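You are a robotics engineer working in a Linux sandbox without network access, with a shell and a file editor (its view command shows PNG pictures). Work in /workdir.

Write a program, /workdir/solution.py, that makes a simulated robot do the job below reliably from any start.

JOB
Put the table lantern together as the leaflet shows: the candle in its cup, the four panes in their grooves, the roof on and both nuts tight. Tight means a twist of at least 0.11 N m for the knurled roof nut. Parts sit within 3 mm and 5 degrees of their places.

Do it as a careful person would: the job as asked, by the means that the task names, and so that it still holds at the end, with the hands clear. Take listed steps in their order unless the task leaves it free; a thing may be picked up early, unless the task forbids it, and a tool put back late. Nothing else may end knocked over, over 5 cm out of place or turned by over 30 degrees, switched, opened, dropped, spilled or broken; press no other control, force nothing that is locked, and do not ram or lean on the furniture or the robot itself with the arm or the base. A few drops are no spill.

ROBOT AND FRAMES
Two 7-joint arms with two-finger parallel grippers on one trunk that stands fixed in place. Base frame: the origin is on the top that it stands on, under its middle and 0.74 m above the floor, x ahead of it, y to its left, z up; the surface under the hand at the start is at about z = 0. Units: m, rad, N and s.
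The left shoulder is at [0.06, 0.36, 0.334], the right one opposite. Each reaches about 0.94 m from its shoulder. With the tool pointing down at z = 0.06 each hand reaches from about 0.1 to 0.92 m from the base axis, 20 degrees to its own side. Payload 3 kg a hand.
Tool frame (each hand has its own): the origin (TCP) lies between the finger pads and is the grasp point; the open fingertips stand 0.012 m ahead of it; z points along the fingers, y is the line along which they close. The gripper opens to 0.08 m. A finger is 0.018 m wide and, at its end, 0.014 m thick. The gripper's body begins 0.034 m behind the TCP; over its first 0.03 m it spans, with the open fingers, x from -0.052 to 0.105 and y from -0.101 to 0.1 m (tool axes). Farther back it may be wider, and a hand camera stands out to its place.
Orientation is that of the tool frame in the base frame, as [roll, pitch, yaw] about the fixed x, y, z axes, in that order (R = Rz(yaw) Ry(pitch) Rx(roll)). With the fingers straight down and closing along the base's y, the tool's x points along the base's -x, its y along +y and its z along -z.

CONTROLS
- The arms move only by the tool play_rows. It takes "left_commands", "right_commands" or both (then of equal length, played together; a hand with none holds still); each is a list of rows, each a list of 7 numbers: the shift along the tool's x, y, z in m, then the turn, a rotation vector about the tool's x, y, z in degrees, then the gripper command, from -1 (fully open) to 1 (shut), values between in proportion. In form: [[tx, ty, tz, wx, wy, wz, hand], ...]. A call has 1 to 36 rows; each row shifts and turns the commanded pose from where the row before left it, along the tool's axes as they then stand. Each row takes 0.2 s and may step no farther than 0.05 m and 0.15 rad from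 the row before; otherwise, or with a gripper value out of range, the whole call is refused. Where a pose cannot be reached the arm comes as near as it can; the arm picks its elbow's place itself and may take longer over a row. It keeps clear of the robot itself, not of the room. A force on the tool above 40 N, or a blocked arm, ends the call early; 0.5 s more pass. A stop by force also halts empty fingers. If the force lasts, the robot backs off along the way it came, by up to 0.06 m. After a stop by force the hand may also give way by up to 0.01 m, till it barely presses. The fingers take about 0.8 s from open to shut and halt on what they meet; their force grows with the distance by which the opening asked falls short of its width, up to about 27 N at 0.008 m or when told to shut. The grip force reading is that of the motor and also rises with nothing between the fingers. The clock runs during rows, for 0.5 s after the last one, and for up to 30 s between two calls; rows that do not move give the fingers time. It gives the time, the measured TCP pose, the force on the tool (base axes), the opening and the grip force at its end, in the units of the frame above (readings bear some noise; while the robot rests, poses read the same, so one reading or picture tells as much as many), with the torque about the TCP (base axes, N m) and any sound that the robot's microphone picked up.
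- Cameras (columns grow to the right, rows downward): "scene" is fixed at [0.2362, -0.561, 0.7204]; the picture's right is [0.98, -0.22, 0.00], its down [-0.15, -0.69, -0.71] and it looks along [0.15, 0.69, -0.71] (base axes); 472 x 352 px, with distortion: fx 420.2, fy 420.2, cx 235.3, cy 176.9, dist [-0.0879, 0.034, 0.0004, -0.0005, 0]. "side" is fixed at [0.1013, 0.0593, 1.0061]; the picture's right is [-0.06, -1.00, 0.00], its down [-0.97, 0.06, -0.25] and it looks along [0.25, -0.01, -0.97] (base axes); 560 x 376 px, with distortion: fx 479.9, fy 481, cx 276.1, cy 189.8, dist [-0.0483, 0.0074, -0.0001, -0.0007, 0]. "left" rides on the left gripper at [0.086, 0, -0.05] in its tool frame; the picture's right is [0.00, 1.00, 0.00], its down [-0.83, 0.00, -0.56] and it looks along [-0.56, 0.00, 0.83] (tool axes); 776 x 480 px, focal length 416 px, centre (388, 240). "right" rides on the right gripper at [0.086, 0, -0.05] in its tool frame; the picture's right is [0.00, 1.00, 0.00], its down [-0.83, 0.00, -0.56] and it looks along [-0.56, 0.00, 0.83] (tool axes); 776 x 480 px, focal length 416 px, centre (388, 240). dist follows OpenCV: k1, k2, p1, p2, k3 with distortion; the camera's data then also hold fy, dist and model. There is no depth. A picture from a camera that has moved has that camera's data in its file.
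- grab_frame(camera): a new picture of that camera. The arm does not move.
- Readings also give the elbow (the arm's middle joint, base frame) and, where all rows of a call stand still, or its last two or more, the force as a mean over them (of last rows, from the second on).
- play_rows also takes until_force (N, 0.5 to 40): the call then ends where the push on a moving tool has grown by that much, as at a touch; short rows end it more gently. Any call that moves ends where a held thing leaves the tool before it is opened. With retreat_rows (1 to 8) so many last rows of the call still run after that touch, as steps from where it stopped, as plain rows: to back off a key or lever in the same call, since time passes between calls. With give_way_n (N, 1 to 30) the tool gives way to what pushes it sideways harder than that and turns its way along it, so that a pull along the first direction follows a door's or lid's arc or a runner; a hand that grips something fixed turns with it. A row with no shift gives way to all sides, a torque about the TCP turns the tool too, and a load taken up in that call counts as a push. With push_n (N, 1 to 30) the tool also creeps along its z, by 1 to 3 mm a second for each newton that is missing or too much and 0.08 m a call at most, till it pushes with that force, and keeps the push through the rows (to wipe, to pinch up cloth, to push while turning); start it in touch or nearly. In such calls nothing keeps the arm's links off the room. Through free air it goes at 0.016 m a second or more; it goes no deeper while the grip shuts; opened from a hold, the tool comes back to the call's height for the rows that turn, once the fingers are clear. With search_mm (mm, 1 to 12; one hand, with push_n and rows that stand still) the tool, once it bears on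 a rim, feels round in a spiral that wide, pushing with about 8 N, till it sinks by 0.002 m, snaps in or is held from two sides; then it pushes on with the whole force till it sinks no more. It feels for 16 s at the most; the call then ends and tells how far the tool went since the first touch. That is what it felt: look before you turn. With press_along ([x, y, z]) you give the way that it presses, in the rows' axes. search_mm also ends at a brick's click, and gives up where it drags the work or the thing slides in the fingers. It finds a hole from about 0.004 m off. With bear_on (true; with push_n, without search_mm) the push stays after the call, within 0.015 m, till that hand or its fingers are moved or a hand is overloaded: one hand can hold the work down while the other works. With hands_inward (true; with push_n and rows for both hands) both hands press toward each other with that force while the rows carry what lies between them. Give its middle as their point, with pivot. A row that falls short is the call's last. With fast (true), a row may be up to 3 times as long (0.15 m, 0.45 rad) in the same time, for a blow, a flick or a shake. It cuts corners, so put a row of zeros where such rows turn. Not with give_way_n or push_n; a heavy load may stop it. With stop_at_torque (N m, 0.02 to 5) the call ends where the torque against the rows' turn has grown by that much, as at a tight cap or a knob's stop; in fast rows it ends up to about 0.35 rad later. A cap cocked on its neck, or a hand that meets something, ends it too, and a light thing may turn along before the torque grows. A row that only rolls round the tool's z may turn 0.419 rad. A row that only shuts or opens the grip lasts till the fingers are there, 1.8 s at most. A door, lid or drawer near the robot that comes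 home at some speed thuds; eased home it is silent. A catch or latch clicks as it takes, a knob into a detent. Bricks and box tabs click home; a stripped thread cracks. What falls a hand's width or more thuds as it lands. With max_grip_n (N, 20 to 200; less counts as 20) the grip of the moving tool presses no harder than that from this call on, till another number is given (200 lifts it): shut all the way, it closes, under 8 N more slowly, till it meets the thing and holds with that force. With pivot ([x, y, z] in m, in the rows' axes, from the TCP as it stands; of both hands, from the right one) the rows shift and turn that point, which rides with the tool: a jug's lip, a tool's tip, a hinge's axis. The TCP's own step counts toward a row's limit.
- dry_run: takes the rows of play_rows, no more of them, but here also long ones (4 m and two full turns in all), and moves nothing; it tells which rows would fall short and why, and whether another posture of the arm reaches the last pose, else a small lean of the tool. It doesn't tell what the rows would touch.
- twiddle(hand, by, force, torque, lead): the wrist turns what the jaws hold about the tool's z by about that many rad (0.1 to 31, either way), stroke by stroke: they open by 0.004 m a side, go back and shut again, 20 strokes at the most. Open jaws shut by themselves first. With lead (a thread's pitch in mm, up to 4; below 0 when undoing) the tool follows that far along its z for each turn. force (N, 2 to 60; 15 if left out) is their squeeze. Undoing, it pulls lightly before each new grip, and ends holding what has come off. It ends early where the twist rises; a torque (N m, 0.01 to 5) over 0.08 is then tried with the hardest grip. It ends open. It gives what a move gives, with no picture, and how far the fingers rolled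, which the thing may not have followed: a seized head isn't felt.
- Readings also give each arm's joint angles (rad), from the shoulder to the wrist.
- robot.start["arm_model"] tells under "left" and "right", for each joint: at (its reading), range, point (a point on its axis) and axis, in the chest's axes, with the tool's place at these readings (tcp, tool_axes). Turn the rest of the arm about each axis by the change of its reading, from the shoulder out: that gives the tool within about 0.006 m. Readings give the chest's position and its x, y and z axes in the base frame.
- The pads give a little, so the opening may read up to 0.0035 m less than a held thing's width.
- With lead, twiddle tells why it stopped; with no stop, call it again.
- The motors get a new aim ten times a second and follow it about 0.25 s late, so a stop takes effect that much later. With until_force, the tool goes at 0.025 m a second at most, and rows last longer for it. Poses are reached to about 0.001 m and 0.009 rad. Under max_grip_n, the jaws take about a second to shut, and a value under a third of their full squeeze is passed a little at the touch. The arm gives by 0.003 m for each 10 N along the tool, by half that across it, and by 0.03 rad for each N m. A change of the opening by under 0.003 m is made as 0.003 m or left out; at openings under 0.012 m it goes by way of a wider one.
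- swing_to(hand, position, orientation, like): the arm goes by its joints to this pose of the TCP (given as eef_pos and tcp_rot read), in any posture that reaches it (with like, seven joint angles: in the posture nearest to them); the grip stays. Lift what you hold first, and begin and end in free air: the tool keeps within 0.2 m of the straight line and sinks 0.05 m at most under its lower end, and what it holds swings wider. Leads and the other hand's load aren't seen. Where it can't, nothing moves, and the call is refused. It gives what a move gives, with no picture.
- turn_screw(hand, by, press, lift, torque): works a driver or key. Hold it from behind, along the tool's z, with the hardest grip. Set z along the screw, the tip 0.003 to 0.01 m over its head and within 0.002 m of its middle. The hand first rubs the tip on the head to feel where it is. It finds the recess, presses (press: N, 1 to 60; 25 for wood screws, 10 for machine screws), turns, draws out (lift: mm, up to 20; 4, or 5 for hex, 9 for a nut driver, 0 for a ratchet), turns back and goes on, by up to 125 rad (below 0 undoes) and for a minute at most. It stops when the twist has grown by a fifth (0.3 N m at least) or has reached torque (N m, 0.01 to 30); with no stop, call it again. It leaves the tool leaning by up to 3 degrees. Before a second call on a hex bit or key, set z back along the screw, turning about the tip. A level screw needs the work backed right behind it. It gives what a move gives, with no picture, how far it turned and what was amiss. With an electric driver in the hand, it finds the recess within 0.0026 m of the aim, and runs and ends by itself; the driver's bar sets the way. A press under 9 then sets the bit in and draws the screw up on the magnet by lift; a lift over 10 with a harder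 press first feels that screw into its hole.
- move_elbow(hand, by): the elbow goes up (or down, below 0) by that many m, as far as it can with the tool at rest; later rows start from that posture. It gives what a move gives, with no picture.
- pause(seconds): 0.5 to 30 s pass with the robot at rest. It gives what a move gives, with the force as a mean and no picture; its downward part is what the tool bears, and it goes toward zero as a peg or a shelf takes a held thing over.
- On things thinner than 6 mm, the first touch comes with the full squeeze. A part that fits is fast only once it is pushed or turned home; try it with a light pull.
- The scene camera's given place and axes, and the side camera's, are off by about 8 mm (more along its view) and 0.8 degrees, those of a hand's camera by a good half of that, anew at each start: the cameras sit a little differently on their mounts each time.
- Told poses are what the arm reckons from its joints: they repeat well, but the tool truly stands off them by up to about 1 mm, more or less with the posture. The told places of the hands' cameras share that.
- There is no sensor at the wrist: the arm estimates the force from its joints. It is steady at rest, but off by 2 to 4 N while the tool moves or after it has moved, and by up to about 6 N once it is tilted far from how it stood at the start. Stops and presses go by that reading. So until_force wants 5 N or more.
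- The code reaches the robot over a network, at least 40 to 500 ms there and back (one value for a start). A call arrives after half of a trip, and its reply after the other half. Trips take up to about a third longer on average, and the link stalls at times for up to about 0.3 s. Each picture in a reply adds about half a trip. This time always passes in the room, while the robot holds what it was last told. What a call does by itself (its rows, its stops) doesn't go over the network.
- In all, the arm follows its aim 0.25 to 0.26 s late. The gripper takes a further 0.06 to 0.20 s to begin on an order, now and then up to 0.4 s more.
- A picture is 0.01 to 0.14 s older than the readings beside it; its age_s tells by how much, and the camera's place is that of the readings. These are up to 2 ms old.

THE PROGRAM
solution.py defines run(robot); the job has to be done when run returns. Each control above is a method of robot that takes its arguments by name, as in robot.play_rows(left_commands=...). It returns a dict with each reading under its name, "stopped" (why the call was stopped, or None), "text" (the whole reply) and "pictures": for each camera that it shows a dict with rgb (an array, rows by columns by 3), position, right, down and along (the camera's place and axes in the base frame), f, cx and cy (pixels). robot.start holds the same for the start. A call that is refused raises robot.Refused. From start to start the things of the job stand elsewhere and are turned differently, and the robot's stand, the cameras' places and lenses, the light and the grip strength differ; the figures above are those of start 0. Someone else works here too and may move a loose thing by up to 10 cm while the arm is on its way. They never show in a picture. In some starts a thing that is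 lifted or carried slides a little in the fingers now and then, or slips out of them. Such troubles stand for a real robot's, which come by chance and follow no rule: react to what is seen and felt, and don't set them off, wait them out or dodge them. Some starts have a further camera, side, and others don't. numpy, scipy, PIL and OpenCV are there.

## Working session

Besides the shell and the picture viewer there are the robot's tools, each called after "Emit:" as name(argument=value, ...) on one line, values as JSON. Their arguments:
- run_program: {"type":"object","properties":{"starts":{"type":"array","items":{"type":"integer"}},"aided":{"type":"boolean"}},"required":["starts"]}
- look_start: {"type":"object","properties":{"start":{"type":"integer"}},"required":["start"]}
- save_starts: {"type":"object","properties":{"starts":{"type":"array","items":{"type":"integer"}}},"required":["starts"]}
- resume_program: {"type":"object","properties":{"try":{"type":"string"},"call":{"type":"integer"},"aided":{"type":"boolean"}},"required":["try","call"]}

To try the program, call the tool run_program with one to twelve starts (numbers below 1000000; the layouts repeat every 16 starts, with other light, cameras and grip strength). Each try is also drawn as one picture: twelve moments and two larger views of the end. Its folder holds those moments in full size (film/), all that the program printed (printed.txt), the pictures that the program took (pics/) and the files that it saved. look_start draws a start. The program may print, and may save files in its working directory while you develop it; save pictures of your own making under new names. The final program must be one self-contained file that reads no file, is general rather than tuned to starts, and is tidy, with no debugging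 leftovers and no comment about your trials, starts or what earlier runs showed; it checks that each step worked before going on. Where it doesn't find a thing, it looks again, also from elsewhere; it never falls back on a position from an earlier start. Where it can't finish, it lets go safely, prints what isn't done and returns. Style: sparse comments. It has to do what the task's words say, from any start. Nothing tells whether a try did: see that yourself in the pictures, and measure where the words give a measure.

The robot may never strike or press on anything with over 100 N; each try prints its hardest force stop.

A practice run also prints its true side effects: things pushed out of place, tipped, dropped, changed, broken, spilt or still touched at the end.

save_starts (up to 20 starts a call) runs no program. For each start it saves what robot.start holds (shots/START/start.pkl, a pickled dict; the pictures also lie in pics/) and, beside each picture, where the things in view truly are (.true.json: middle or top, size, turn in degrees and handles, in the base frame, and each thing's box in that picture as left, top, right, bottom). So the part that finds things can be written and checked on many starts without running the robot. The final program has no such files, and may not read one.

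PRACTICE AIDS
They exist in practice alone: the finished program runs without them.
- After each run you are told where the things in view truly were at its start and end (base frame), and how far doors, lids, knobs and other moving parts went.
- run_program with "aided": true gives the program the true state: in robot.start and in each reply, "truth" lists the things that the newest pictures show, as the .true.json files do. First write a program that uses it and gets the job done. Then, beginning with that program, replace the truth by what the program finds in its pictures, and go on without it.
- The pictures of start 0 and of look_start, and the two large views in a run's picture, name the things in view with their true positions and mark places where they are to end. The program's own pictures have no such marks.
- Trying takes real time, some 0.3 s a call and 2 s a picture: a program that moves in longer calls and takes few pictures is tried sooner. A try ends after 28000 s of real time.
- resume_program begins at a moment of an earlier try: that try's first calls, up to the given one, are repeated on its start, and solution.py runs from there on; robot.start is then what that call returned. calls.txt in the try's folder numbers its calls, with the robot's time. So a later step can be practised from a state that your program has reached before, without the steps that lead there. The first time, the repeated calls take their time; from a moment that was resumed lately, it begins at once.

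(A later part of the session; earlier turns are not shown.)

View /workdir/my/a.png

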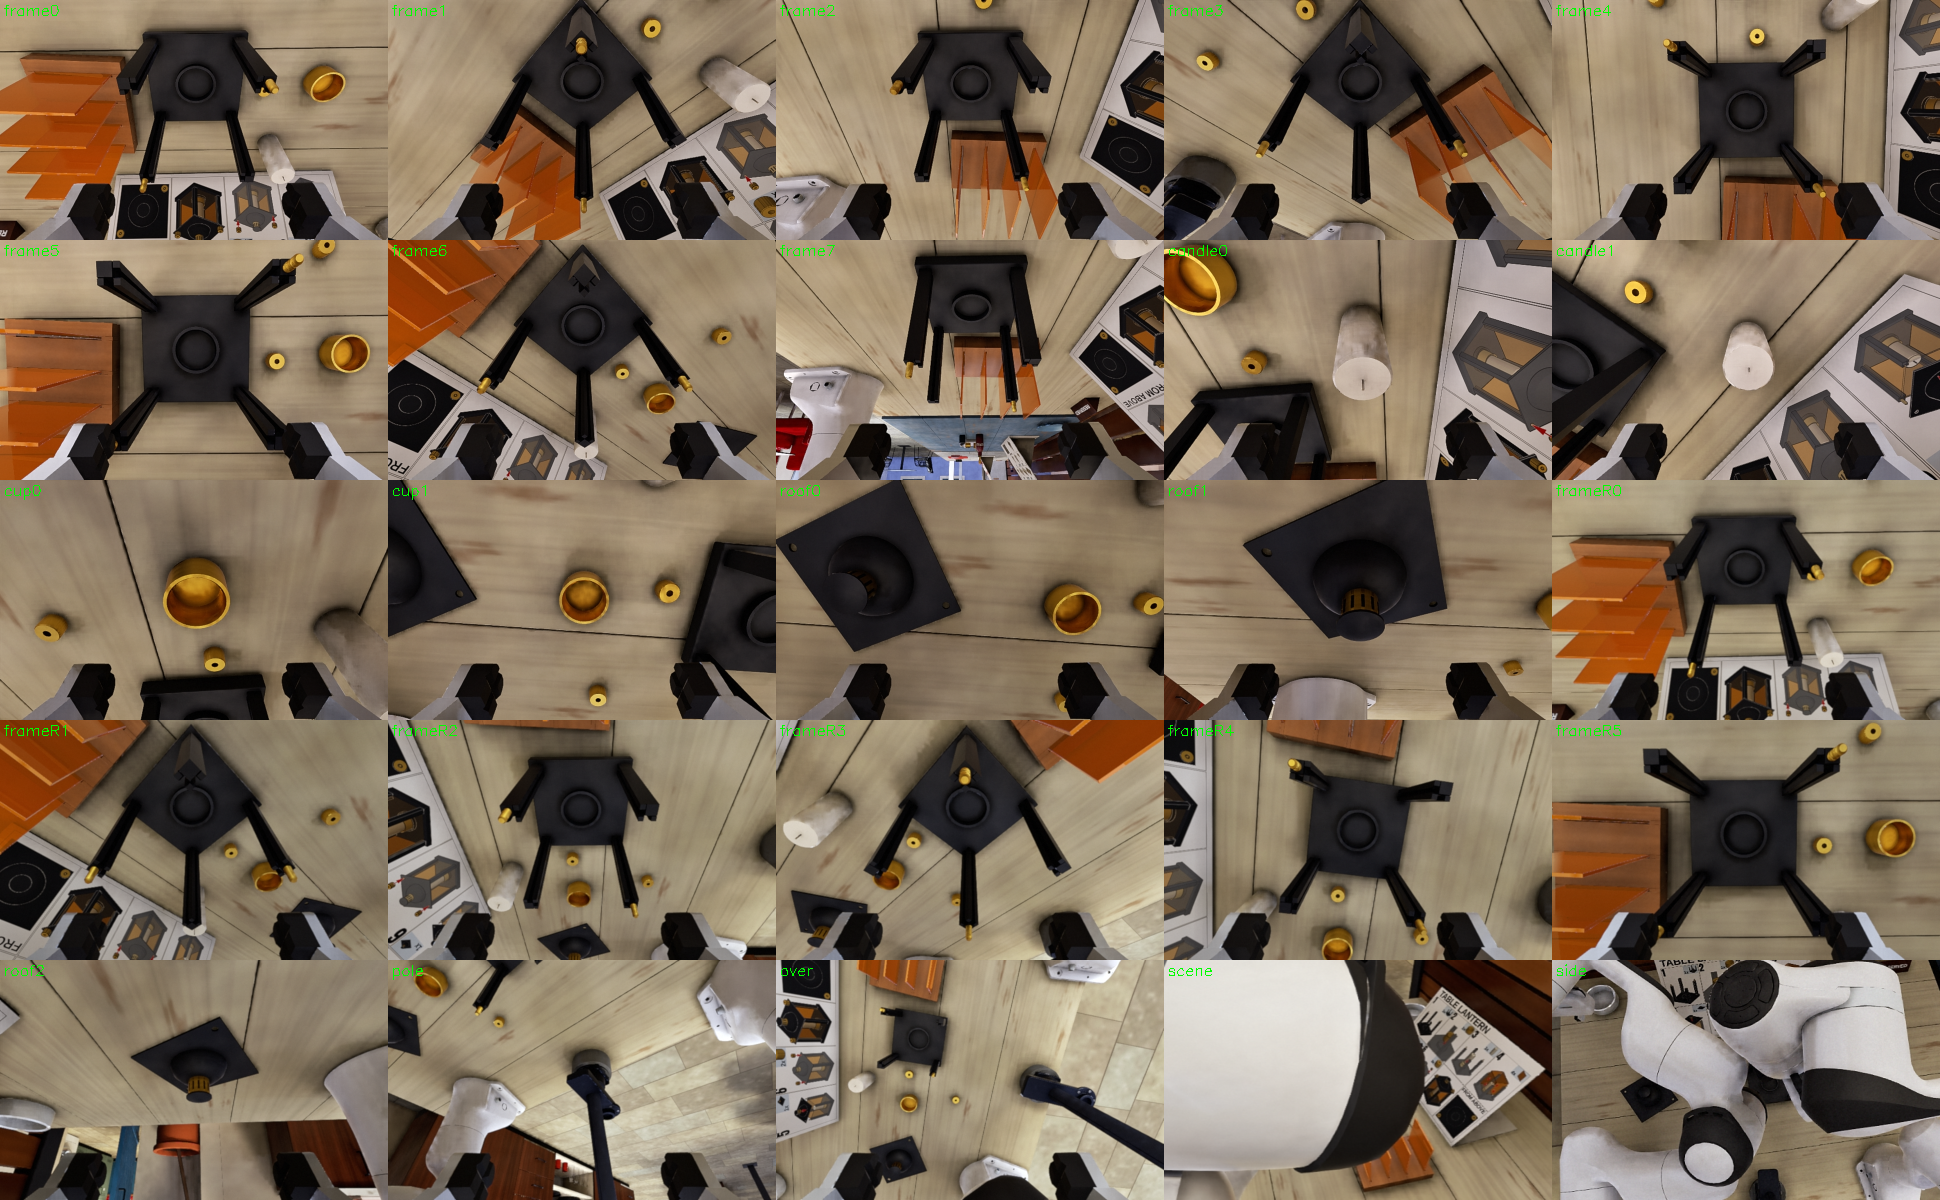

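```bash
cd /workdir; python3 -c "
import pickle,numpy as np
from scipy.spatial.transform import Rotation as Rot
np.set_printoptions(precision=2,suppress=True,linewidth=200)
def mount(st,p,h):
    R=Rot.from_euler('xyz',st[h+'_tcp_rot']).as_matrix()
    C=np.column_stack([p['right'],p['down'],p['along']])
    return R.T@(p['position']-st[h+'_eef_pos'])*1000, Rot.from_matrix(R.T@C).as_euler('xyz',degrees=True)
L=pickle.load(open('runs/003_start0/log.pkl','rb'))
for d in L[:24:2]:
    if d['cam'] in('left','right'): print(d['tag'],d['cam'],*mount(d['state'],d,d['cam']),d['age_s'])
for s in range(6):
    st=pickle.load(open(f'shots/{s}/start.pkl','rb'))
    print(s,*[mount(st,st['pictures'][h],h) for h in ['left','right']])
"
```

```text
frame0 left [ 84.58  -1.26 -50.48] [-34.16   0.01  90.02] 0.041
frame2 left [ 84.68  -1.64 -50.5 ] [-34.27  -0.05  89.87] 0.021
frame4 left [ 84.43  -1.29 -50.06] [-34.27  -0.06  90.18] 0.025
frame6 left [ 84.87  -1.09 -49.83] [-34.16   0.14  90.1 ] 0.031
candle0 left [ 84.7   -1.18 -50.4 ] [-34.26  -0.03  89.9 ] 0.019
cup0 left [ 84.5   -1.29 -50.2 ] [-34.2   -0.13  89.97] 0.033
roof0 left [ 84.88  -1.18 -50.49] [-34.3   -0.03  89.99] 0.042
frameR0 right [ 86.18   0.2  -50.7 ] [-34.08  -0.02  89.98] 0.022
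frameR2 right [ 86.19   0.28 -50.83] [-34.22   0.05  90.09] 0.037
frameR4 right [ 86.08   0.15 -50.7 ] [-34.27  -0.02  89.88] 0.025
roof2 right [ 86.41  -0.04 -50.74] [-34.19   0.09  90.01] 0.017
over right [ 86.03   0.39 -50.84] [-34.25  -0.01  89.9 ] 0.02
0 (array([ 84.7 ,  -1.33, -50.4 ]), array([-34.13,  -0.05,  90.05])) (array([ 86.2 ,   0.16, -50.7 ]), array([-34.17,  -0.01,  89.99]))
1 (array([ 84.7 ,  -1.23, -50.3 ]), array([-34.2 ,  -0.05,  89.97])) (array([ 86.  ,   0.23, -50.67]), array([-34.21,   0.01,  90.01]))
2 (array([ 84.6 ,  -0.98, -50.6 ]), array([-34.12,   0.02,  89.95])) (array([ 86.  ,   0.36, -50.8 ]), array([-34.11,  -0.01,  89.97]))
3 (array([ 84.7 ,  -1.21, -50.3 ]), array([-34.25,  -0.06,  90.  ])) (array([ 86.4 ,   0.33, -50.7 ]), array([-34.19,   0.01,  90.02]))
4 (array([ 84.7 ,  -1.15, -50.7 ]), array([-34.22,   0.06,  90.11])) (array([ 86.05,   0.06, -50.89]), array([-34.22,   0.05,  90.07]))
5 (array([ 84.7 ,  -1.36, -50.4 ]), array([-34.22,   0.09,  90.  ])) (array([ 85.85,   0.21, -50.69]), array([-34.18,   0.06,  90.01]))
```

```bash
cd /workdir; cat > dev/p0_head.py <<'EOF'
"""Assemble the table lantern: cup, candle, four panes, roof, two nuts."""
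import itertools
from dataclasses import dataclass, field

import cv2
import numpy as np
from scipy import ndimage
from scipy.spatial.transform import Rotation

MM = 1e-3
DEG = np.pi / 180
HANDS = ("left", "right")


# ---------------------------------------------------------------- geometry

def pose(p=(0, 0, 0), R=None):
    T = np.eye(4)
    T[:3, 3] = p
    if R is not None:
        T[:3, :3] = R
    return T


def rot(v):
    return Rotation.from_rotvec(v).as_matrix()


def rotvec(R):
    return Rotation.from_matrix(R[:3, :3]).as_rotvec()


def flat(x, y, yaw=0.0, z=0.0):
    return pose((x, y, z), rot((0, 0, yaw)))


def twist(d):
    return pose(d[:3], rot(d[3:]))


def inv(T):
    return pose(-T[:3, :3].T @ T[:3, 3], T[:3, :3].T)


def apply(T, P):
    return np.asarray(P) @ T[:3, :3].T + T[:3, 3]


def heading(T):
    return np.arctan2(T[1, 0], T[0, 0])


def wrap(a, period=2 * np.pi):
    return (a + period / 2) % period - period / 2


def norm(v):
    return np.linalg.norm(v, axis=-1)


def gap(A, B):
    """Distance and angle between two poses."""
    return norm(A[:3, 3] - B[:3, 3]), norm(rotvec(inv(A) @ B))


EOF
cat > dev/p2_vision.py <<'EOF'
# ------------------------------------------------------------------ vision

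class Shot:
    """A hand camera's picture, with the tool pose and the opening it was taken at."""

    def __init__(self, hand, picture, tool, opening, mounts, table=None):
        self.hand, self.tool, self.opening, self.mounts = hand, tool, opening, mounts
        self.f, self.centre = picture["f"], np.array([picture["cx"], picture["cy"]]) - 0.5
        rgb = np.asarray(picture["rgb"], np.float32)
        self.size = np.array(rgb.shape[1::-1])
        self.table = table_colour(rgb) if table is None else table
        self.rgb = cv2.GaussianBlur(rgb / self.table, (0, 0), 0.6)

    @property
    def camera(self):
        return self.tool @ self.mounts[self.hand]

    def project(self, P):
        C = apply(inv(self.camera), P)
        return self.f * C[..., :2] / np.maximum(C[..., 2:], 1e-3) + self.centre

    def rays(self, uv):
        d = np.concatenate([(uv - self.centre) / self.f, np.ones_like(uv[..., :1])], -1)
        return d @ self.camera[:3, :3].T

    def on_plane(self, uv, z):
        d, eye = self.rays(np.asarray(uv, float)), self.camera[:3, 3]
        return eye + d * ((z - eye[2]) / d[..., 2:])

    def inside(self, uv, margin=0):
        return np.all((uv >= margin) & (uv <= self.size - 1 - margin), axis=-1)

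    def sample(self, uv, image=None):
        grid = uv.reshape(-1, uv.shape[-2], 2).astype(np.float32)
        image = self.rgb if image is None else image
        out = cv2.remap(image, grid, None, cv2.INTER_LINEAR, borderMode=cv2.BORDER_REPLICATE)
        return out.reshape(uv.shape[:-1] + image.shape[2:])

    def hits(self, uv, bodies):
        """Depth and material of what each pixel shows, among the bodies and the fingers."""
        d = self.rays(uv)
        depth, stuff = np.full(len(d), np.inf), np.zeros(len(d), int)
        for shape, T in [*bodies, (finger_shape(self.opening), self.tool)]:
            t = shape.cast(apply(inv(T), self.camera[:3, 3]), d @ T[:3, :3])
            k, t = t.argmin(1), t.min(1)
            nearer = t < depth
            depth[nearer], stuff[nearer] = t[nearer], shape.stuff[k[nearer]]
        return depth, stuff


def table_colour(rgb):
    """Median colour of the light wood, by which pictures are balanced."""
    px = rgb[::6, ::6].reshape(-1, 3) + 1
    r, g, b = px.T
    wood = (g > 45) & (g / r > 0.72) & (g / r < 1.03) & (b / g > 0.55) & (b / g < 0.93)
    return np.median(px[wood] if wood.sum() > 50 else px, axis=0)


def outline(shot, shape, T, others, step):
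    """Points of the shape that the shot should show on a border between two materials."""
    eye = apply(inv(T), shot.camera[:3, 3])
    index, unit, along = shape.edges(eye, step * norm(eye - shape.centre.mean(0)) / shot.f)
    P = shape.centre[index] + shape.half[index] * unit
    W = apply(T, P)
    uv = shot.project(W)
    depth = apply(inv(shot.camera), W)[:, 2]
    tangent = shot.project(W + 1e-4 * along @ T[:3, :3].T) - uv
    keep = shot.inside(uv, 5) & (depth > 0.02) & (norm(tangent) * depth > 0.1e-4 * shot.f)
    index, unit, P, uv, depth, tangent = (a[keep] for a in (index, unit, P, uv, depth, tangent))
    normal = tangent[:, ::-1] * (1, -1) / norm(tangent)[:, None]
    own = shape.stuff[index]
    bodies = [(shape, T), *others]
    (d0, s0), (d1, s1) = (shot.hits(uv + k * normal, bodies) for k in (-0.7, 0.7))
    flip = s1 == own
    normal[flip] *= -1
    d_in, s_in = np.where(flip, d1, d0), np.where(flip, s1, s0)
    d_out, s_out = np.where(flip, d0, d1), np.where(flip, s0, s1)
    s_far = shot.hits(uv + 3.5 * normal, bodies)[1]
    keep = ((s_in == own) & (s_out != own) & (s_far == s_out) & (s_out != UNKNOWN)
            & (d_in > depth - 0.006) & (d_out > depth - 0.003))
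    return dict(index=index[keep], unit=unit[keep], P=P[keep], uv=uv[keep],
                normal=normal[keep], own=own[keep], behind=s_out[keep])


def find_edges(shot, pts, reach):
    """Offset of the picture's edge from each outline point along its normal; NaN for none."""
    if not len(pts["uv"]):
        return np.zeros(0)
    s = np.arange(-reach - 2.5, reach + 2.6, 0.5)
    n = pts["normal"][:, None]
    line = pts["uv"][:, None] + s[:, None] * n
    side = n[..., ::-1] * (1, -1)
    rgb = sum(shot.sample(line + k * side) for k in (-1.2, 0, 1.2)) / 3
    value = np.einsum("nsc,nc->ns", rgb, TELLS[pts["own"]])
    drop = value[:, :-4] - value[:, 4:]
    s = s[2:-2]
    peak = (drop[:, 1:-1] >= drop[:, :-2]) & (drop[:, 1:-1] > drop[:, 2:])
    within = value[:, :-6] > LEVEL[pts["own"], None]
    score = np.where(peak & within, np.minimum(drop[:, 1:-1], 0.45), 0)
    k = (score * np.exp(-0.5 * (s[1:-1] / reach) ** 2)).argmax(1)
    i = np.arange(len(k))
    a, b, c = drop[i, k], drop[i, k + 1], drop[i, k + 2]
    offset = s[k + 1] + 0.25 * (a - c) / np.minimum(a - 2 * b + c, -1e-6)
    return np.where(score[i, k] > CONTRAST[pts["own"]], offset, np.nan)


def slopes(shot, W, normal):
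    """How an outline point's offset changes with a twist of the camera, in its own axes."""
    C = apply(inv(shot.camera), W)
    g = np.column_stack([normal, -(normal * C[:, :2]).sum(1) / C[:, 2]]) * shot.f / C[:, 2:]
    return np.hstack([g, np.cross(C, g)])


def adjoint(T):
    R, p = T[:3, :3], T[:3, 3]
    return np.block([[R, np.cross(p, R.T).T], [np.zeros((3, 3)), R]])


EOF
cat > dev/p1_shapes.py <<'EOF'
# ------------------------------------------------------------------ shapes

UNKNOWN, BLACK, BRASS, AMBER, WAX, WOOD = range(1, 7)
# Per material: the mix of balanced red, green and blue that is high on it, the level that
# this mix exceeds there, and the least step at its border.
TELLS = np.array([[0, 0, 0], [0, 0, 0], [-0.5, -0.5, 0], [0.6, 0.4, -1], [1, -0.3, -0.7],
                  [-0.6, -0.4, 1.3], [1, -0.7, -0.3]])
LEVEL = np.array([0, 0, -0.55, 0.15, 0.15, 0.2, 0.08])
CONTRAST = np.array([0, 0, 0.1, 0.08, 0.06, 0.05, 0.04])


def box(stuff, x, y, z):
    lo, hi = np.sort([x, y, z], axis=1).T
    return stuff, False, (lo + hi) / 2, (hi - lo) / 2


def cylinder(stuff, radius, z, x=0.0, y=0.0):
    return stuff, True, (x, y, (z[0] + z[1]) / 2), (radius, radius, (z[1] - z[0]) / 2)


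def span(half):
    return -half, half


class Shape:
    """Boxes and upright cylinders in a thing's own frame."""

    def __init__(self, *solids):
        self.stuff, self.round, self.centre, self.half = (np.array(a) for a in zip(*solids))

    def cast(self, eye, d):
        """Ray parameter at which each ray enters each solid."""
        o = (eye - self.centre) / self.half
        d = d[:, None] / self.half
        d[np.abs(d) < 1e-9] = 1e-9
        mid, reach = -o / d, 1 / np.abs(d)
        a = d[..., 0] ** 2 + d[..., 1] ** 2
        b = (o[:, 0] * d[..., 0] + o[:, 1] * d[..., 1]) / a
        disc = b * b - (o[:, 0] ** 2 + o[:, 1] ** 2 - 1) / a
        mid[:, self.round, :2] = -b[:, self.round, None]
        reach[:, self.round, :2] = (np.sign(disc) * np.sqrt(np.abs(disc)))[:, self.round, None]
        enter, leave = (mid - reach).max(2), (mid + reach).min(2)
        return np.where((enter < leave) & (enter > 0), enter, np.inf)

    def edges(self, eye, step):
        """Points on all edges and contours: their solid, place within it and direction."""
        parts = []
        for i, (centre, half) in enumerate(zip(self.centre, self.half)):
            if self.stuff[i] == UNKNOWN:
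                continue
            if self.round[i]:
                a = np.linspace(0, 2 * np.pi, max(16, int(9 * half[0] / step)), endpoint=False)
                c, s = np.cos(a), np.sin(a)
                parts += [(i, np.column_stack([c, s, z + 0 * a]), np.column_stack([-s, c, 0 * a]))
                          for z in (-1, 1)]
                e = eye[:2] - centre[:2]
                a = np.arctan2(e[1], e[0]) + np.arccos(min(1, half[0] / norm(e))) * np.array([1, -1])
                lines = [(2, (np.cos(t), np.sin(t))) for t in a]
            else:
                lines = itertools.product(range(3), itertools.product((-1, 1), repeat=2))
            for axis, corner in lines:
                n = int(np.ceil(2 * half[axis] / step))
                unit = np.insert(np.tile(np.array(corner, float), (n, 1)), axis,
                                 (np.arange(n) * 2 + 1) / n - 1, axis=1)
                parts.append((i, unit, np.tile(np.eye(3)[axis], (n, 1))))
        return (np.concatenate([np.full(len(u), i) for i, u, _ in parts]),
                np.vstack([p[1] for p in parts]), np.vstack([p[2] for p in parts]))


def finger_shape(opening):
    y = opening / 2
    return Shape(*(solid for s in (-1, 1) for solid in (
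        box(UNKNOWN, span(0.011), (s * (y - 0.0015), s * (y + 0.017)), (-0.012, 0.0135)),
        box(UNKNOWN, span(0.0135), (s * (y + 0.004), s * (y + 0.03)), (-0.04, -0.003)))))


EOF
cat > dev/lib.py <<'EOF'
import glob, os, pickle, sys
_d = os.path.dirname(os.path.abspath(__file__))
for _f in sorted(glob.glob(_d + '/p[0-9]*.py')):
    exec(compile(open(_f).read(), _f, 'exec'))
np.set_printoptions(precision=2, suppress=True, linewidth=200)
TOLD = {'left': pose(np.array([84.7, -1.25, -50.35]) * MM, Rotation.from_euler('xyz', [-34.2, 0, 90], degrees=True).as_matrix()),
        'right': pose(np.array([86.15, 0.2, -50.75]) * MM, Rotation.from_euler('xyz', [-34.2, 0, 90], degrees=True).as_matrix())}
def campose(p):
    C = np.column_stack([p['right'], p['down'], p['along']]); U, _, V = np.linalg.svd(C)
    return pose(p['position'], U @ V)
def load_old(path, mounts):
    out = {}
    for d in pickle.load(open(path, 'rb')):
        if d['cam'] in HANDS:
            out[d['tag']] = Shot(d['cam'], d, campose(d) @ inv(TOLD[d['cam']]), d['state'][d['cam'] + '_opening'], mounts)
    return out
def picture(shot, gamma=0.7):
    return (np.clip(shot.rgb * shot.table / 255, 0, 1) ** gamma * 255).astype(np.uint8)[:, :, ::-1].copy()
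def overlay(shot, bodies, scale=2, reach=4, step=5, crop=None, gamma=0.7):
    im = cv2.resize(picture(shot, gamma), None, fx=scale, fy=scale, interpolation=cv2.INTER_CUBIC)
    alluv = []
    for i, (shape, T) in enumerate(bodies):
        pts = outline(shot, shape, T, bodies[:i] + bodies[i + 1:], step)
        off = find_edges(shot, pts, reach)
        alluv.append(pts['uv'])
        for uv, o in zip(pts['uv'], off):
            c = (0, 0, 255) if np.isnan(o) else (0, 255, 0) if abs(o) < 1 else (255, 255, 0)
            cv2.circle(im, tuple(np.round(((uv + 0.5) * scale - 0.5) * 16).astype(int)), 16, c, -1, cv2.LINE_AA, 4)
    if crop:
        uv = np.vstack(alluv); c = ((uv.min(0) + uv.max(0)) / 2 * scale) if len(uv) else np.array(im.shape[1::-1]) / 2
        im = cv2.getRectSubPix(im, crop, (float(round(c[0])), float(round(c[1]))))
    return im
def montage(ims, n, path='/workdir/my/a.png'):
    ims = list(ims)
    while len(ims) % n: ims.append(ims[0] * 0)
    cv2.imwrite(path, np.vstack([np.hstack(ims[i:i + n]) for i in range(0, len(ims), n)]))
EOF
cat > dev/dims.py <<'EOF'
from lib import *
mounts = {h: TOLD[h].copy() for h in HANDS}
S = load_old('/workdir/runs/003_start0/log.pkl', mounts)
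S.update({'o' + k: v for k, v in load_old('/workdir/runs/002_start0/log.pkl', mounts).items()})
def frame(d):
    hb, zb, a, c, e, g0, g1, zt, s, r, zs = np.array(d) * MM
    sol = [box(BLACK, span(hb), span(hb), (0, zb))]
    for sx, sy in itertools.product((-1, 1), repeat=2):
        B = lambda x, y: box(BLACK, sx * np.array(x), sy * np.array(y), (zb, zt))
        sol += [B((c, a), (c, a)), B((e, c), (g1, a)), B((g1, a), (e, c)), B((e, g0), (e, g0))]
        if sx == sy: sol.append(cylinder(BRASS, r, (zt, zs), sx * s, sy * s))
    return Shape(*sol)
def solve(make, d, names, T, shots, reaches, free_mount=True, others=(), dsig=3.0, fixed=(), shot_sig=(0.4e-3, 0.0015), zsig=1e-5):
    d = np.array(d, float); d0 = d.copy(); nd = len(d)
    told = [s.tool.copy() for s in shots]; dev = np.zeros((len(shots), 6))
    for reach in reaches:
        shape = make(d); N = 6 + 12 + nd + 6 * len(shots)
        H = np.zeros((N, N)); g = np.zeros(N); res = []
        ds = [make(d + 0.01 * np.eye(nd)[k]) for k in range(nd)]
        for j, sh in enumerate(shots):
            pts = outline(sh, shape, T, others, 5); off = find_edges(sh, pts, reach); ok = ~np.isnan(off)
            pts = {k: v[ok] for k, v in pts.items()}; off = off[ok]
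            G = slopes(sh, apply(T, pts['P']), pts['normal'])
            J = np.zeros((len(off), N))
            J[:, :6] = G @ adjoint(inv(sh.camera) @ T)
            h = HANDS.index(sh.hand); J[:, 6 + 6 * h:12 + 6 * h] = -G
            for k in range(nd):
                dP = (ds[k].centre[pts['index']] + ds[k].half[pts['index']] * pts['unit'] - pts['P']) / 0.01
                J[:, 18 + k] = (J[:, :3] * dP).sum(1)
            J[:, 18 + nd + 6 * j:24 + nd + 6 * j] = -G @ adjoint(inv(mounts[sh.hand]))
            w = 1 / (1 + (off / (reach / 4)) ** 2) ** 2 / max(1, reach / 3) ** 2
            H += J.T @ (J * w[:, None]); g += J.T @ (w * off); res.append(off)
        dm = [1e-9 if n in fixed or reach > 6 else dsig for n in names]
        sig = np.r_[1, 1, zsig, 1e-5, 1e-5, 1, ([0.01] * 3 + [0.02] * 3) * 2 if free_mount else [1e-8] * 12, dm, ([shot_sig[0]] * 3 + [shot_sig[1]] * 3) * len(shots)]
        x0 = np.r_[np.zeros(18), d - d0, dev.ravel()]
        x = np.linalg.solve(H + np.diag(sig ** -2.), g - x0 / sig ** 2)
        T = T @ twist(x[:6]); d += x[18:18 + nd]; dev += x[18 + nd:].reshape(-1, 6)
        for i, h in enumerate(HANDS): mounts[h] = mounts[h] @ twist(x[6 + 6 * i:12 + 6 * i])
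        for sh, t, e in zip(shots, told, dev): sh.tool = t @ twist(e)
    r = np.concatenate(res); print('n', len(r), 'mad', np.median(np.abs(r)), 'pose', T[:3, 3] * 1000, heading(T) / DEG)
    print({n: round(float(v), 2) for n, v in zip(names, d)})
    return T, d, dev
if __name__ == '__main__':
    keys = [k for k in S if 'frame' in k]; shots = [S[k] for k in keys]
    names = 'hb zb a c e g0 g1 zt s r zs'.split()
    T, d, dev = solve(frame, [64, 14, 60, 50, 45.5, 50, 55.5, 136, 55, 3, 152], names, flat(0.345, -0.032, 95 * DEG), shots, [20, 20, 14, 14, 10, 8, 6, 5, 4, 3, 3, 3, 2, 2])
    for h in HANDS: print(h, mounts[h][:3, 3] * 1000, Rotation.from_matrix(mounts[h][:3, :3]).as_euler('xyz', degrees=True))
    for k, sh, e in zip(keys, shots, dev): print(k, sh.tool[:3, :3] @ e[:3] * 1000, sh.tool[:3, :3] @ e[3:] / DEG, sh.table)
    pickle.dump((mounts, T, d, {k: S[k].tool for k in keys}), open('/workdir/my/cal0.pkl', 'wb'))
    montage([overlay(S[k], [(frame(d), T)], crop=(800, 800)) for k in ['frame0', 'frame5', 'frame7', 'frameR3']], 2)
EOF
cd dev; time python3 dims.py
```

```text
n 7824 mad 0.15419763996349586 pose [344.42 -32.31   0.01] 95.30266791226146
{'hb': 64.74, 'zb': 15.67, 'a': 59.79, 'c': 50.47, 'e': 45.85, 'g0': 49.77, 'g1': 55.08, 'zt': 138.3, 's': 54.85, 'r': 2.96, 'zs': 151.33}
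left [ 84.43  -1.74 -50.95] [-34.71   0.15  90.35]
right [ 87.69   1.9  -49.5 ] [-34.09   0.04  90.05]
frame0 [-0.22  0.02  0.18] [-0.01 -0.03 -0.02] [165. 145. 116.]
frame1 [-0.17  0.02 -0.16] [ 0.01 -0.02 -0.01] [159. 139. 111.]
frame2 [-0.09  0.13 -0.02] [ 0.05 -0.02 -0.01] [168. 147. 117.]
frame3 [-0.22 -0.03 -0.08] [ 0.04 -0.   -0.  ] [158. 138. 110.]
frame4 [-0.04 -0.08 -0.26] [0.04 0.   0.02] [165. 145. 116.]
frame5 [ 0.16  0.12 -0.79] [ 0.02 -0.01  0.03] [165. 145. 117.]
frame6 [-0.07 -0.01  0.07] [ 0.03 -0.07 -0.  ] [151. 132. 106.]
frame7 [-0.11  0.77  0.28] [ 0.09 -0.   -0.  ] [171. 150. 120.]
frameR0 [ 0.08 -0.2   0.28] [ 0.   -0.05 -0.02] [161. 147. 120.]
frameR1 [-0.04 -0.16 -0.1 ] [ 0.   -0.03 -0.02] [139. 126. 102.]
frameR2 [-0.11 -0.42  0.23] [-0.06 -0.    0.01] [154. 141. 114.]
frameR3 [ 0.01 -0.42 -0.29] [-0.04 -0.01  0.03] [162. 147. 120.]
frameR4 [0.07 0.07 0.08] [ 0.01 -0.03  0.02] [152. 139. 112.]
frameR5 [ 0.56 -0.03 -0.56] [ 0.03 -0.03 -0.02] [145. 132. 108.]
oframe [-0.19  0.12  0.18] [ 0.01 -0.06  0.01] [150. 132. 106.]
oframetop [ 0.36  0.1  -0.19] [ 0.01 -0.03 -0.  ] [154. 135. 108.]
real	0m11.137s
user	0m20.159s
sys	0m0.372s
```

View /workdir/my/a.png

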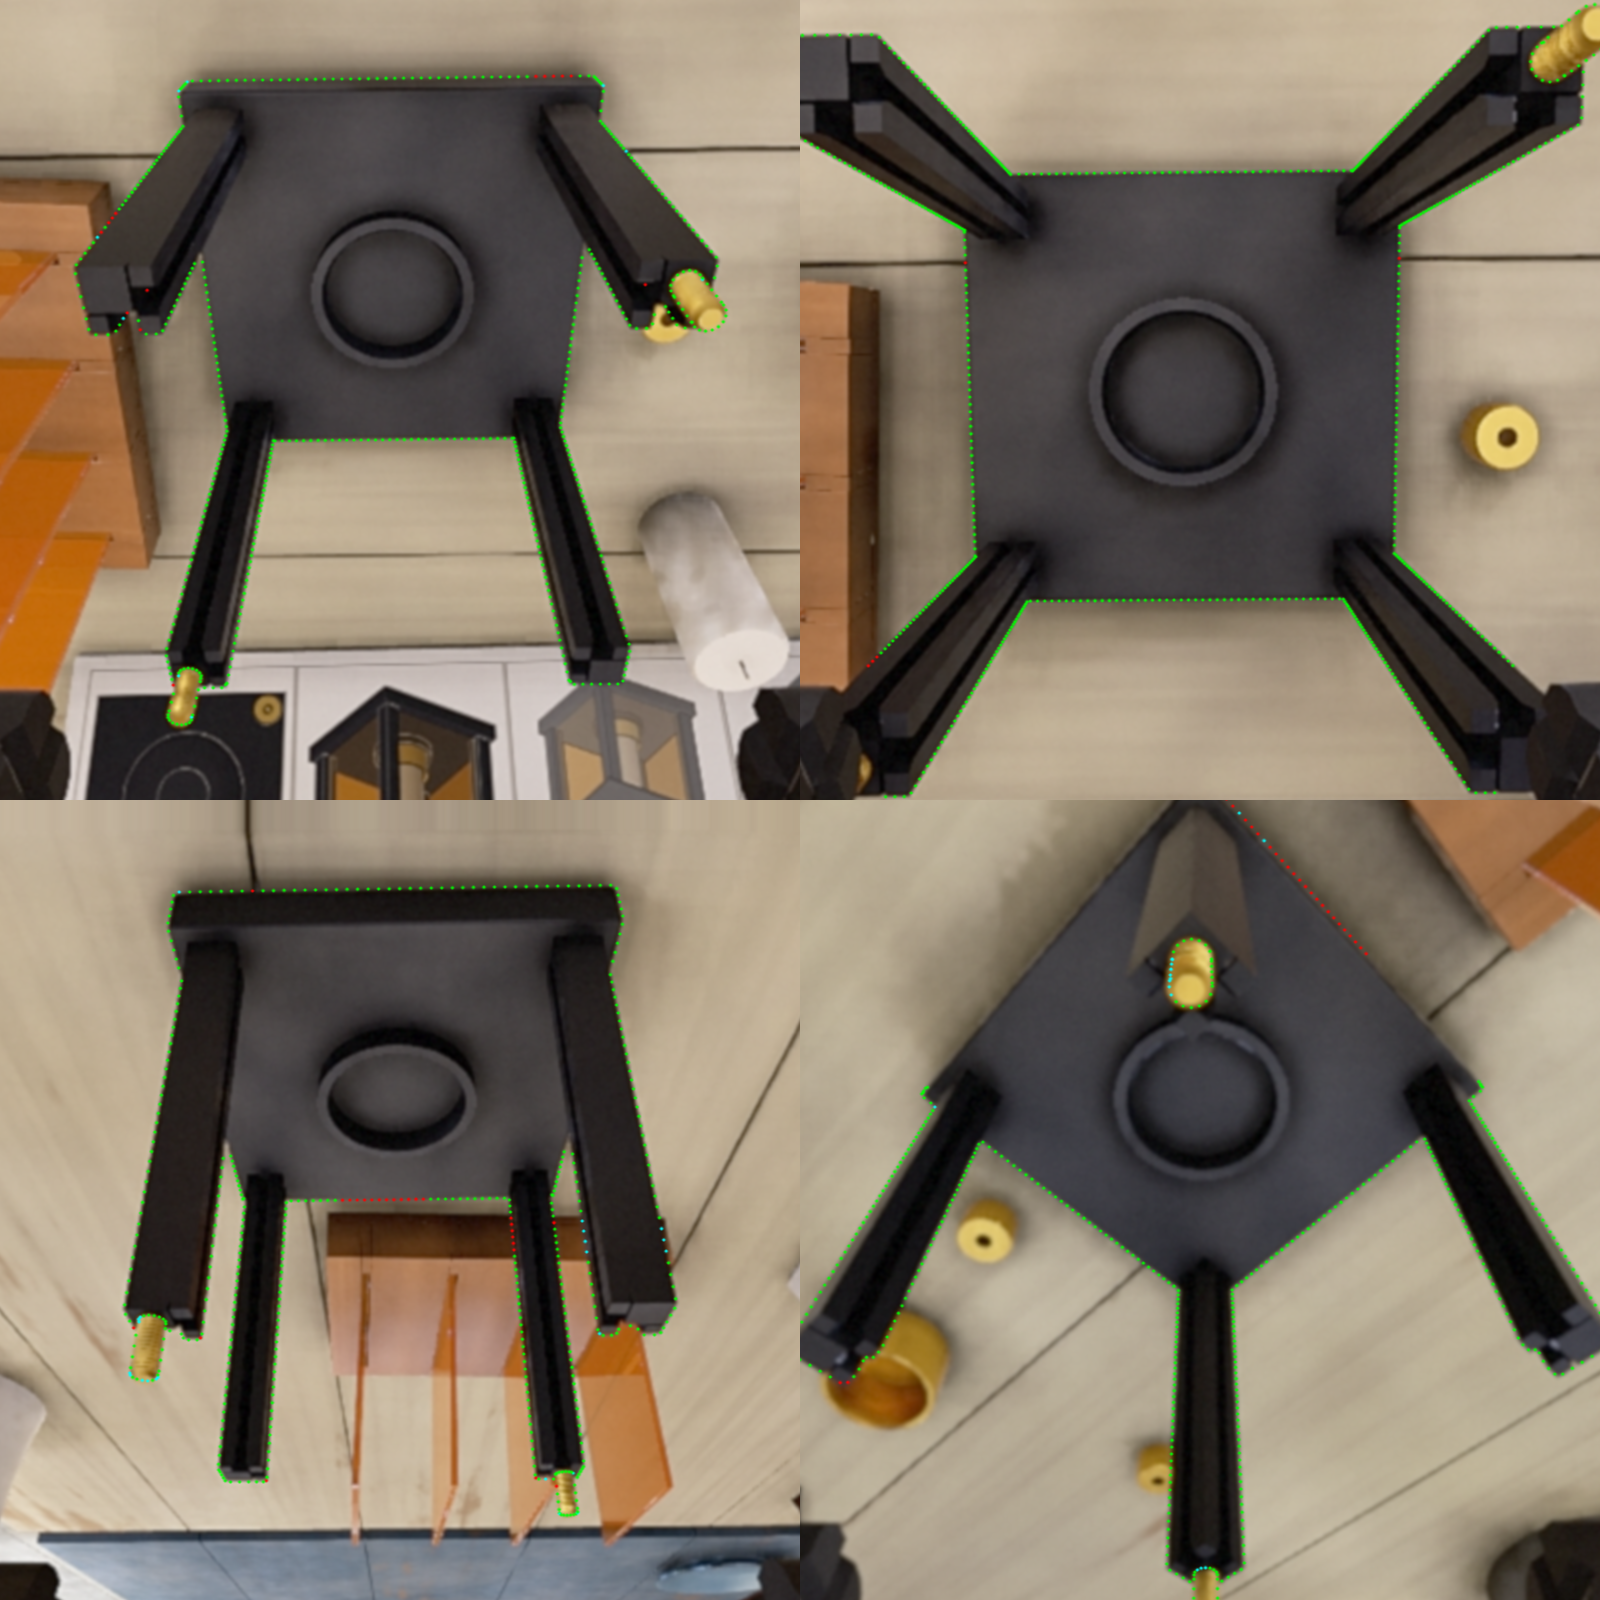

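```bash
cd /workdir/dev; cat > d2.py <<'EOF'
from dims import *
m0,T,d,tools=pickle.load(open('/workdir/my/cal0.pkl','rb'))
keys = [k for k in S if 'frame' in k]; shots = [S[k] for k in keys]
told={k:S[k].tool.copy() for k in keys}
names = 'hb zb a c e g0 g1 zt s r zs'.split()
for f in [409,412,415.7,419,422]:
    for k in keys: S[k].tool=told[k].copy(); S[k].f=f
    for h in HANDS: mounts[h]=m0[h].copy()
    print('f',f)
    T2,d2,dev=solve(frame,d,names,T,shots,[4,3,3,2,2,2])
    print('dev rms',np.sqrt((dev**2).mean(0))*1000, mounts['left'][:3,3]*1000, mounts['right'][:3,3]*1000)
EOF
python3 d2.py
cat > d3.py <<'EOF'
from dims import *
m0,T,d,tools=pickle.load(open('/workdir/my/cal0.pkl','rb'))
for h in HANDS: mounts[h]=m0[h]
for k in tools: S[k].tool=tools[k]
def ortho(k,z,x0,y0,half,n=500,gain=4):
    g=(np.arange(n)+0.5)/n*2*half-half
    X,Y=np.meshgrid(x0+g,y0+g)
    uv=S[k].project(apply(T,np.stack([X,Y,0*X+z],-1)*MM))
    im=(np.clip(S[k].sample(uv)*gain,0,1)**0.8*255).astype(np.uint8)[:,:,::-1].copy()
    for v in range(-70,71,5):
        for ax,c in ((0,x0),(1,y0)):
            p=int((v-c+half)/(2*half)*n)
            if 0<=p<n:
                if ax==0: cv2.line(im,(p,0),(p,12),(0,255,0)); cv2.putText(im,str(v),(p,24),0,0.35,(0,255,0))
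                else: cv2.line(im,(0,p),(12,p),(0,255,0)); cv2.putText(im,str(v),(14,p),0,0.35,(0,255,0))
    return im
ims=[ortho('frame5',138.3,-53,53,10),ortho('frame0',138.3,-53,53,10),ortho('frameR0',138.3,-53,53,10),ortho('frame5',22,0,0,32,gain=3),ortho('frame7',22,0,0,32,gain=3),ortho('frame7',16,0,0,32,gain=3)]
montage(ims,3)
EOF
python3 d3.py
```

```text
f 409
n 7690 mad 0.18124494871775607 pose [344.43 -32.32   0.02] 95.29765727972874
{'hb': 65.82, 'zb': 15.35, 'a': 60.49, 'c': 51.16, 'e': 46.38, 'g0': 50.25, 'g1': 55.45, 'zt': 139.09, 's': 55.35, 'r': 3.02, 'zs': 151.57}
dev rms [0.29 0.13 0.26 0.39 0.98 0.36] [ 84.43  -1.7  -50.6 ] [ 87.85   1.88 -49.13]
f 412
n 7734 mad 0.1633693625605891 pose [344.43 -32.32   0.02] 95.30316430339504
{'hb': 65.37, 'zb': 15.4, 'a': 60.19, 'c': 50.84, 'e': 46.16, 'g0': 50.03, 'g1': 55.28, 'zt': 138.74, 's': 55.13, 'r': 3.0, 'zs': 151.35}
dev rms [0.32 0.12 0.27 0.38 0.8  0.35] [ 84.45  -1.73 -50.8 ] [ 87.79   1.87 -49.34]
f 415.7
n 7793 mad 0.15142747413648255 pose [344.43 -32.28   0.02] 95.29066583969673
{'hb': 64.29, 'zb': 16.59, 'a': 59.41, 'c': 50.16, 'e': 45.56, 'g0': 49.46, 'g1': 54.76, 'zt': 138.31, 's': 54.49, 'r': 2.95, 'zs': 150.91}
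dev rms [0.24 0.11 0.21 0.38 0.67 0.38] [ 83.73  -1.7  -50.08] [ 86.99   1.87 -48.68]
f 419
n 7824 mad 0.1678808150854256 pose [344.43 -32.26   0.01] 95.28600371203257
{'hb': 63.6, 'zb': 17.27, 'a': 58.99, 'c': 49.8, 'e': 45.23, 'g0': 49.19, 'g1': 54.55, 'zt': 138.02, 's': 54.16, 'r': 2.93, 'zs': 150.66}
dev rms [0.24 0.1  0.2  0.44 0.73 0.41] [ 83.62  -1.69 -50.12] [ 86.84   1.84 -48.73]
f 422
n 7877 mad 0.18177985183163534 pose [344.44 -32.22   0.01] 95.28515863501013
{'hb': 62.62, 'zb': 18.41, 'a': 58.2, 'c': 49.18, 'e': 44.62, 'g0': 48.59, 'g1': 54.02, 'zt': 137.73, 's': 53.49, 'r': 2.91, 'zs': 150.25}
dev rms [0.17 0.1  0.16 0.44 0.86 0.38] [ 82.73  -1.66 -49.16] [ 85.91   1.81 -47.79]
```

View /workdir/my/a.png

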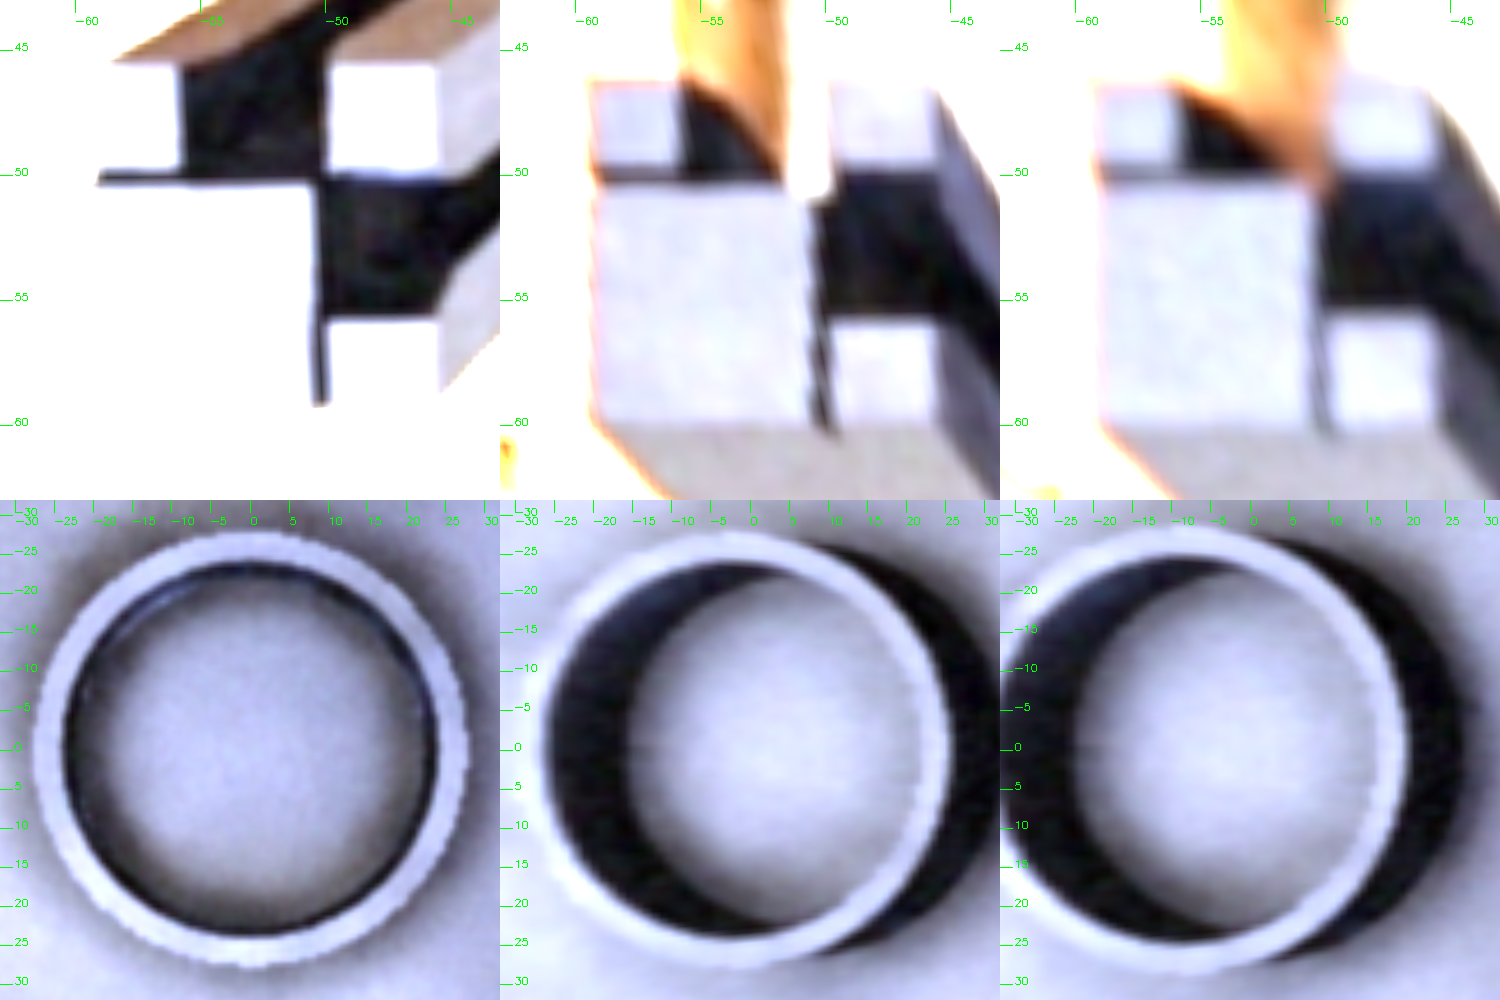

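```bash
cd /workdir/dev; cat > d4.py <<'EOF'
from dims import *
m0,T,d,tools=pickle.load(open('/workdir/my/cal0.pkl','rb'))
for h in HANDS: mounts[h]=m0[h]
keys = [k for k in S if 'frame' in k]+['over','ocup','orack','orack2','orack3','candle0','candle1','cup0','cup1']; shots = [S[k] for k in keys]
names = 'hb zb a c e g0 g1 zt s r zs'.split()
T,d,dev=solve(frame,d,names,T,shots,[5,4,3,3,2,2,2,2,2,2],dsig=10)
for h in HANDS: print(h, mounts[h][:3, 3] * 1000, Rotation.from_matrix(mounts[h][:3, :3]).as_euler('xyz', degrees=True))
for k, sh, e in zip(keys, shots, dev): print(k, sh.tool[:3, :3] @ e[:3] * 1000, sh.tool[:3, :3] @ e[3:] / DEG)
pickle.dump((mounts, T, d, {k: S[k].tool for k in keys}), open('/workdir/my/cal1.pkl', 'wb'))
def cyl(m): return lambda d: Shape(cylinder(m,d[0]*MM,(0,d[1]*MM)))
K=dict(free_mount=False,shot_sig=(2e-4,5e-4))
fr=[(frame(d),T)]
ims=[]
ks=['cup0','cup1','ocup','roof0','frame0','frame5','frame6','frameR5']
Tc,dc,_=solve(cyl(BRASS),[22,26],['r','h'],flat(0.334,0.145),[S[k] for k in ks],[5,4,3,2,2],others=fr,**K)
ims+=[overlay(S[k],[(cyl(BRASS)(dc),Tc)],scale=2.5,crop=(400,400)) for k in ks[:2]]
ks=['candle0','candle1','frame1','frameR3','frame0']
Tc,dc,_=solve(cyl(WAX),[18,70],['r','h'],flat(0.454,0.104),[S[k] for k in ks],[8,5,4,3,2,2],others=fr,**K)
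ims+=[overlay(S[k],[(cyl(WAX)(dc),Tc)],scale=2,crop=(400,400)) for k in ks[:2]]
ks=['onut','cup0','frame3','frame6','roof1']
Tc,dc,_=solve(cyl(BRASS),[10,14],['r','h'],flat(0.212,0.108),[S[k] for k in ks],[5,4,3,2,2],others=fr,**K)
ims+=[overlay(S[k],[(cyl(BRASS)(dc),Tc)],scale=4,crop=(400,400)) for k in ks[:2]]
def roof(d):
    d=np.array(d)*MM
    return Shape(box(BLACK,span(d[0]),span(d[0]),(0,d[1])),cylinder(BLACK,d[2],(d[3],d[4])))
ks=['roof0','roof1','oroof','roof2','ocup','cup1']
Tr,dr,_=solve(roof,[66,3,17,54,57],['h','t','r','z0','z1'],flat(0.329,0.342,-148*DEG),[S[k] for k in ks],[8,5,4,3,2,2],others=fr,**K)
ims+=[overlay(S[k],[(roof(dr),Tr)],scale=2,crop=(400,400),gamma=0.4) for k in ['roof1','roof2']]
def ortho(k,T,fn,half,n=400,gain=3):
    g=(np.arange(n)+0.5)/n*2*half-half
    X,Y=np.meshgrid(g,g)
    uv=S[k].project(apply(T,fn(X,Y)*MM))
    im=(np.clip(S[k].sample(uv)*gain,0,1)**0.8*255).astype(np.uint8)[:,:,::-1].copy()
    for v in range(-70,71,5 if half>12 else 1):
        p=int((v+half)/(2*half)*n)
        cv2.line(im,(p,0),(p,12),(0,255,0)); cv2.putText(im,str(v),(p,24),0,0.3,(0,255,0))
        cv2.line(im,(0,p),(12,p),(0,255,0)); cv2.putText(im,str(v),(14,p),0,0.3,(0,255,0))
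    return im
ims+=[ortho('oroof',Tr,lambda X,Y:np.stack([X+54,Y+54,0*X+dr[1]],-1),8,gain=2),ortho('oroof',Tr,lambda X,Y:np.stack([X-54,Y-54,0*X+dr[1]],-1),8,gain=2)]
e=S['roof2'].camera[:3,3]-Tr[:3,3]; a=np.arctan2(e[1],e[0])+np.pi/2
ims+=[ortho('roof2',flat(*Tr[:2,3],a),lambda X,Y:np.stack([X,0*X,30-Y],-1),40)]
ims+=[ortho('cup0',flat(0.3336,0.1448),lambda X,Y:np.stack([X,Y,0*X+26],-1),26,gain=0.7)]
montage(ims,4)
EOF
python3 d4.py
```

```text
n 8696 mad 0.1655209147292246 pose [344.45 -32.16   0.01] 95.3034532201818
{'hb': 63.88, 'zb': 17.85, 'a': 59.11, 'c': 49.92, 'e': 45.34, 'g0': 49.19, 'g1': 54.5, 'zt': 138.71, 's': 54.22, 'r': 2.94, 'zs': 151.17}
left [ 83.32  -1.66 -49.83] [-34.73   0.13  90.34]
right [ 86.5    1.8  -48.39] [-34.12   0.04  90.05]
frame0 [-0.02  0.14  0.06] [ 0.01 -0.01 -0.03]
frame1 [-0.13  0.08 -0.11] [ 0.02 -0.04 -0.02]
frame2 [-0.09  0.05 -0.15] [ 0.07 -0.02 -0.  ]
frame3 [-0.25  0.08 -0.06] [ 0.03  0.   -0.01]
frame4 [-0.08  0.34 -0.21] [ 0.06 -0.    0.01]
frame5 [-0.12  0.19 -0.41] [0.03 0.01 0.01]
frame6 [0.01 0.11 0.11] [ 0.03 -0.07  0.02]
frame7 [-0.06  0.14  0.28] [ 0.01 -0.03 -0.  ]
frameR0 [0.24 0.01 0.18] [ 0.01 -0.04 -0.03]
frameR1 [-0.03 -0.   -0.01] [ 0.01 -0.04 -0.01]
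frameR2 [-0.16 -0.18  0.08] [-0.04  0.    0.01]
frameR3 [ 0.02 -0.25 -0.2 ] [-0.04  0.    0.07]
frameR4 [ 0.03 -0.08  0.12] [ 0.   -0.03  0.01]
frameR5 [ 0.21  0.13 -0.22] [ 0.04 -0.01 -0.03]
oframe [0.05 0.2  0.07] [ 0.02 -0.02  0.01]
oframetop [ 0.06  0.18 -0.16] [ 0.01 -0.   -0.01]
over [ 0.15 -0.01  0.08] [-0.01 -0.05 -0.02]
ocup [-0.15 -0.18  0.15] [-0.04 -0.   -0.03]
orack [ 0.23 -0.35  0.05] [-0.01 -0.04 -0.03]
orack2 [-0.02 -0.16 -0.09] [-0.04  0.01  0.02]
orack3 [ 0.02 -0.07 -0.03] [-0.01  0.01  0.  ]
candle0 [-0.19 -0.04  0.33] [-0.03  0.04 -0.02]
candle1 [ 0.11 -0.25  0.12] [-0.04 -0.01  0.04]
cup0 [-0.01  0.03  0.05] [-0.   -0.01 -0.01]
cup1 [ 0.2  -0.12 -0.07] [ 0.   -0.02  0.03]
n 610 mad 0.7550625428075408 pose [333.7  145.01   0.  ] 6.325054226793829e-09
{'r': 21.91, 'h': 26.94}
n 214 mad 0.1730893337837474 pose [453.9  104.16   0.  ] -1.0821091424781045e-09
{'r': 18.11, 'h': 70.53}
n 214 mad 0.499169443741786 pose [211.6  107.75   0.  ] 1.6318841304853052e-10
{'r': 9.82, 'h': 14.2}
n 957 mad 0.10069391528496383 pose [328.97 342.1    0.01] -147.7516042747936
{'h': 66.18, 't': 3.3, 'r': 16.72, 'z0': 52.03, 'z1': 57.21}
```

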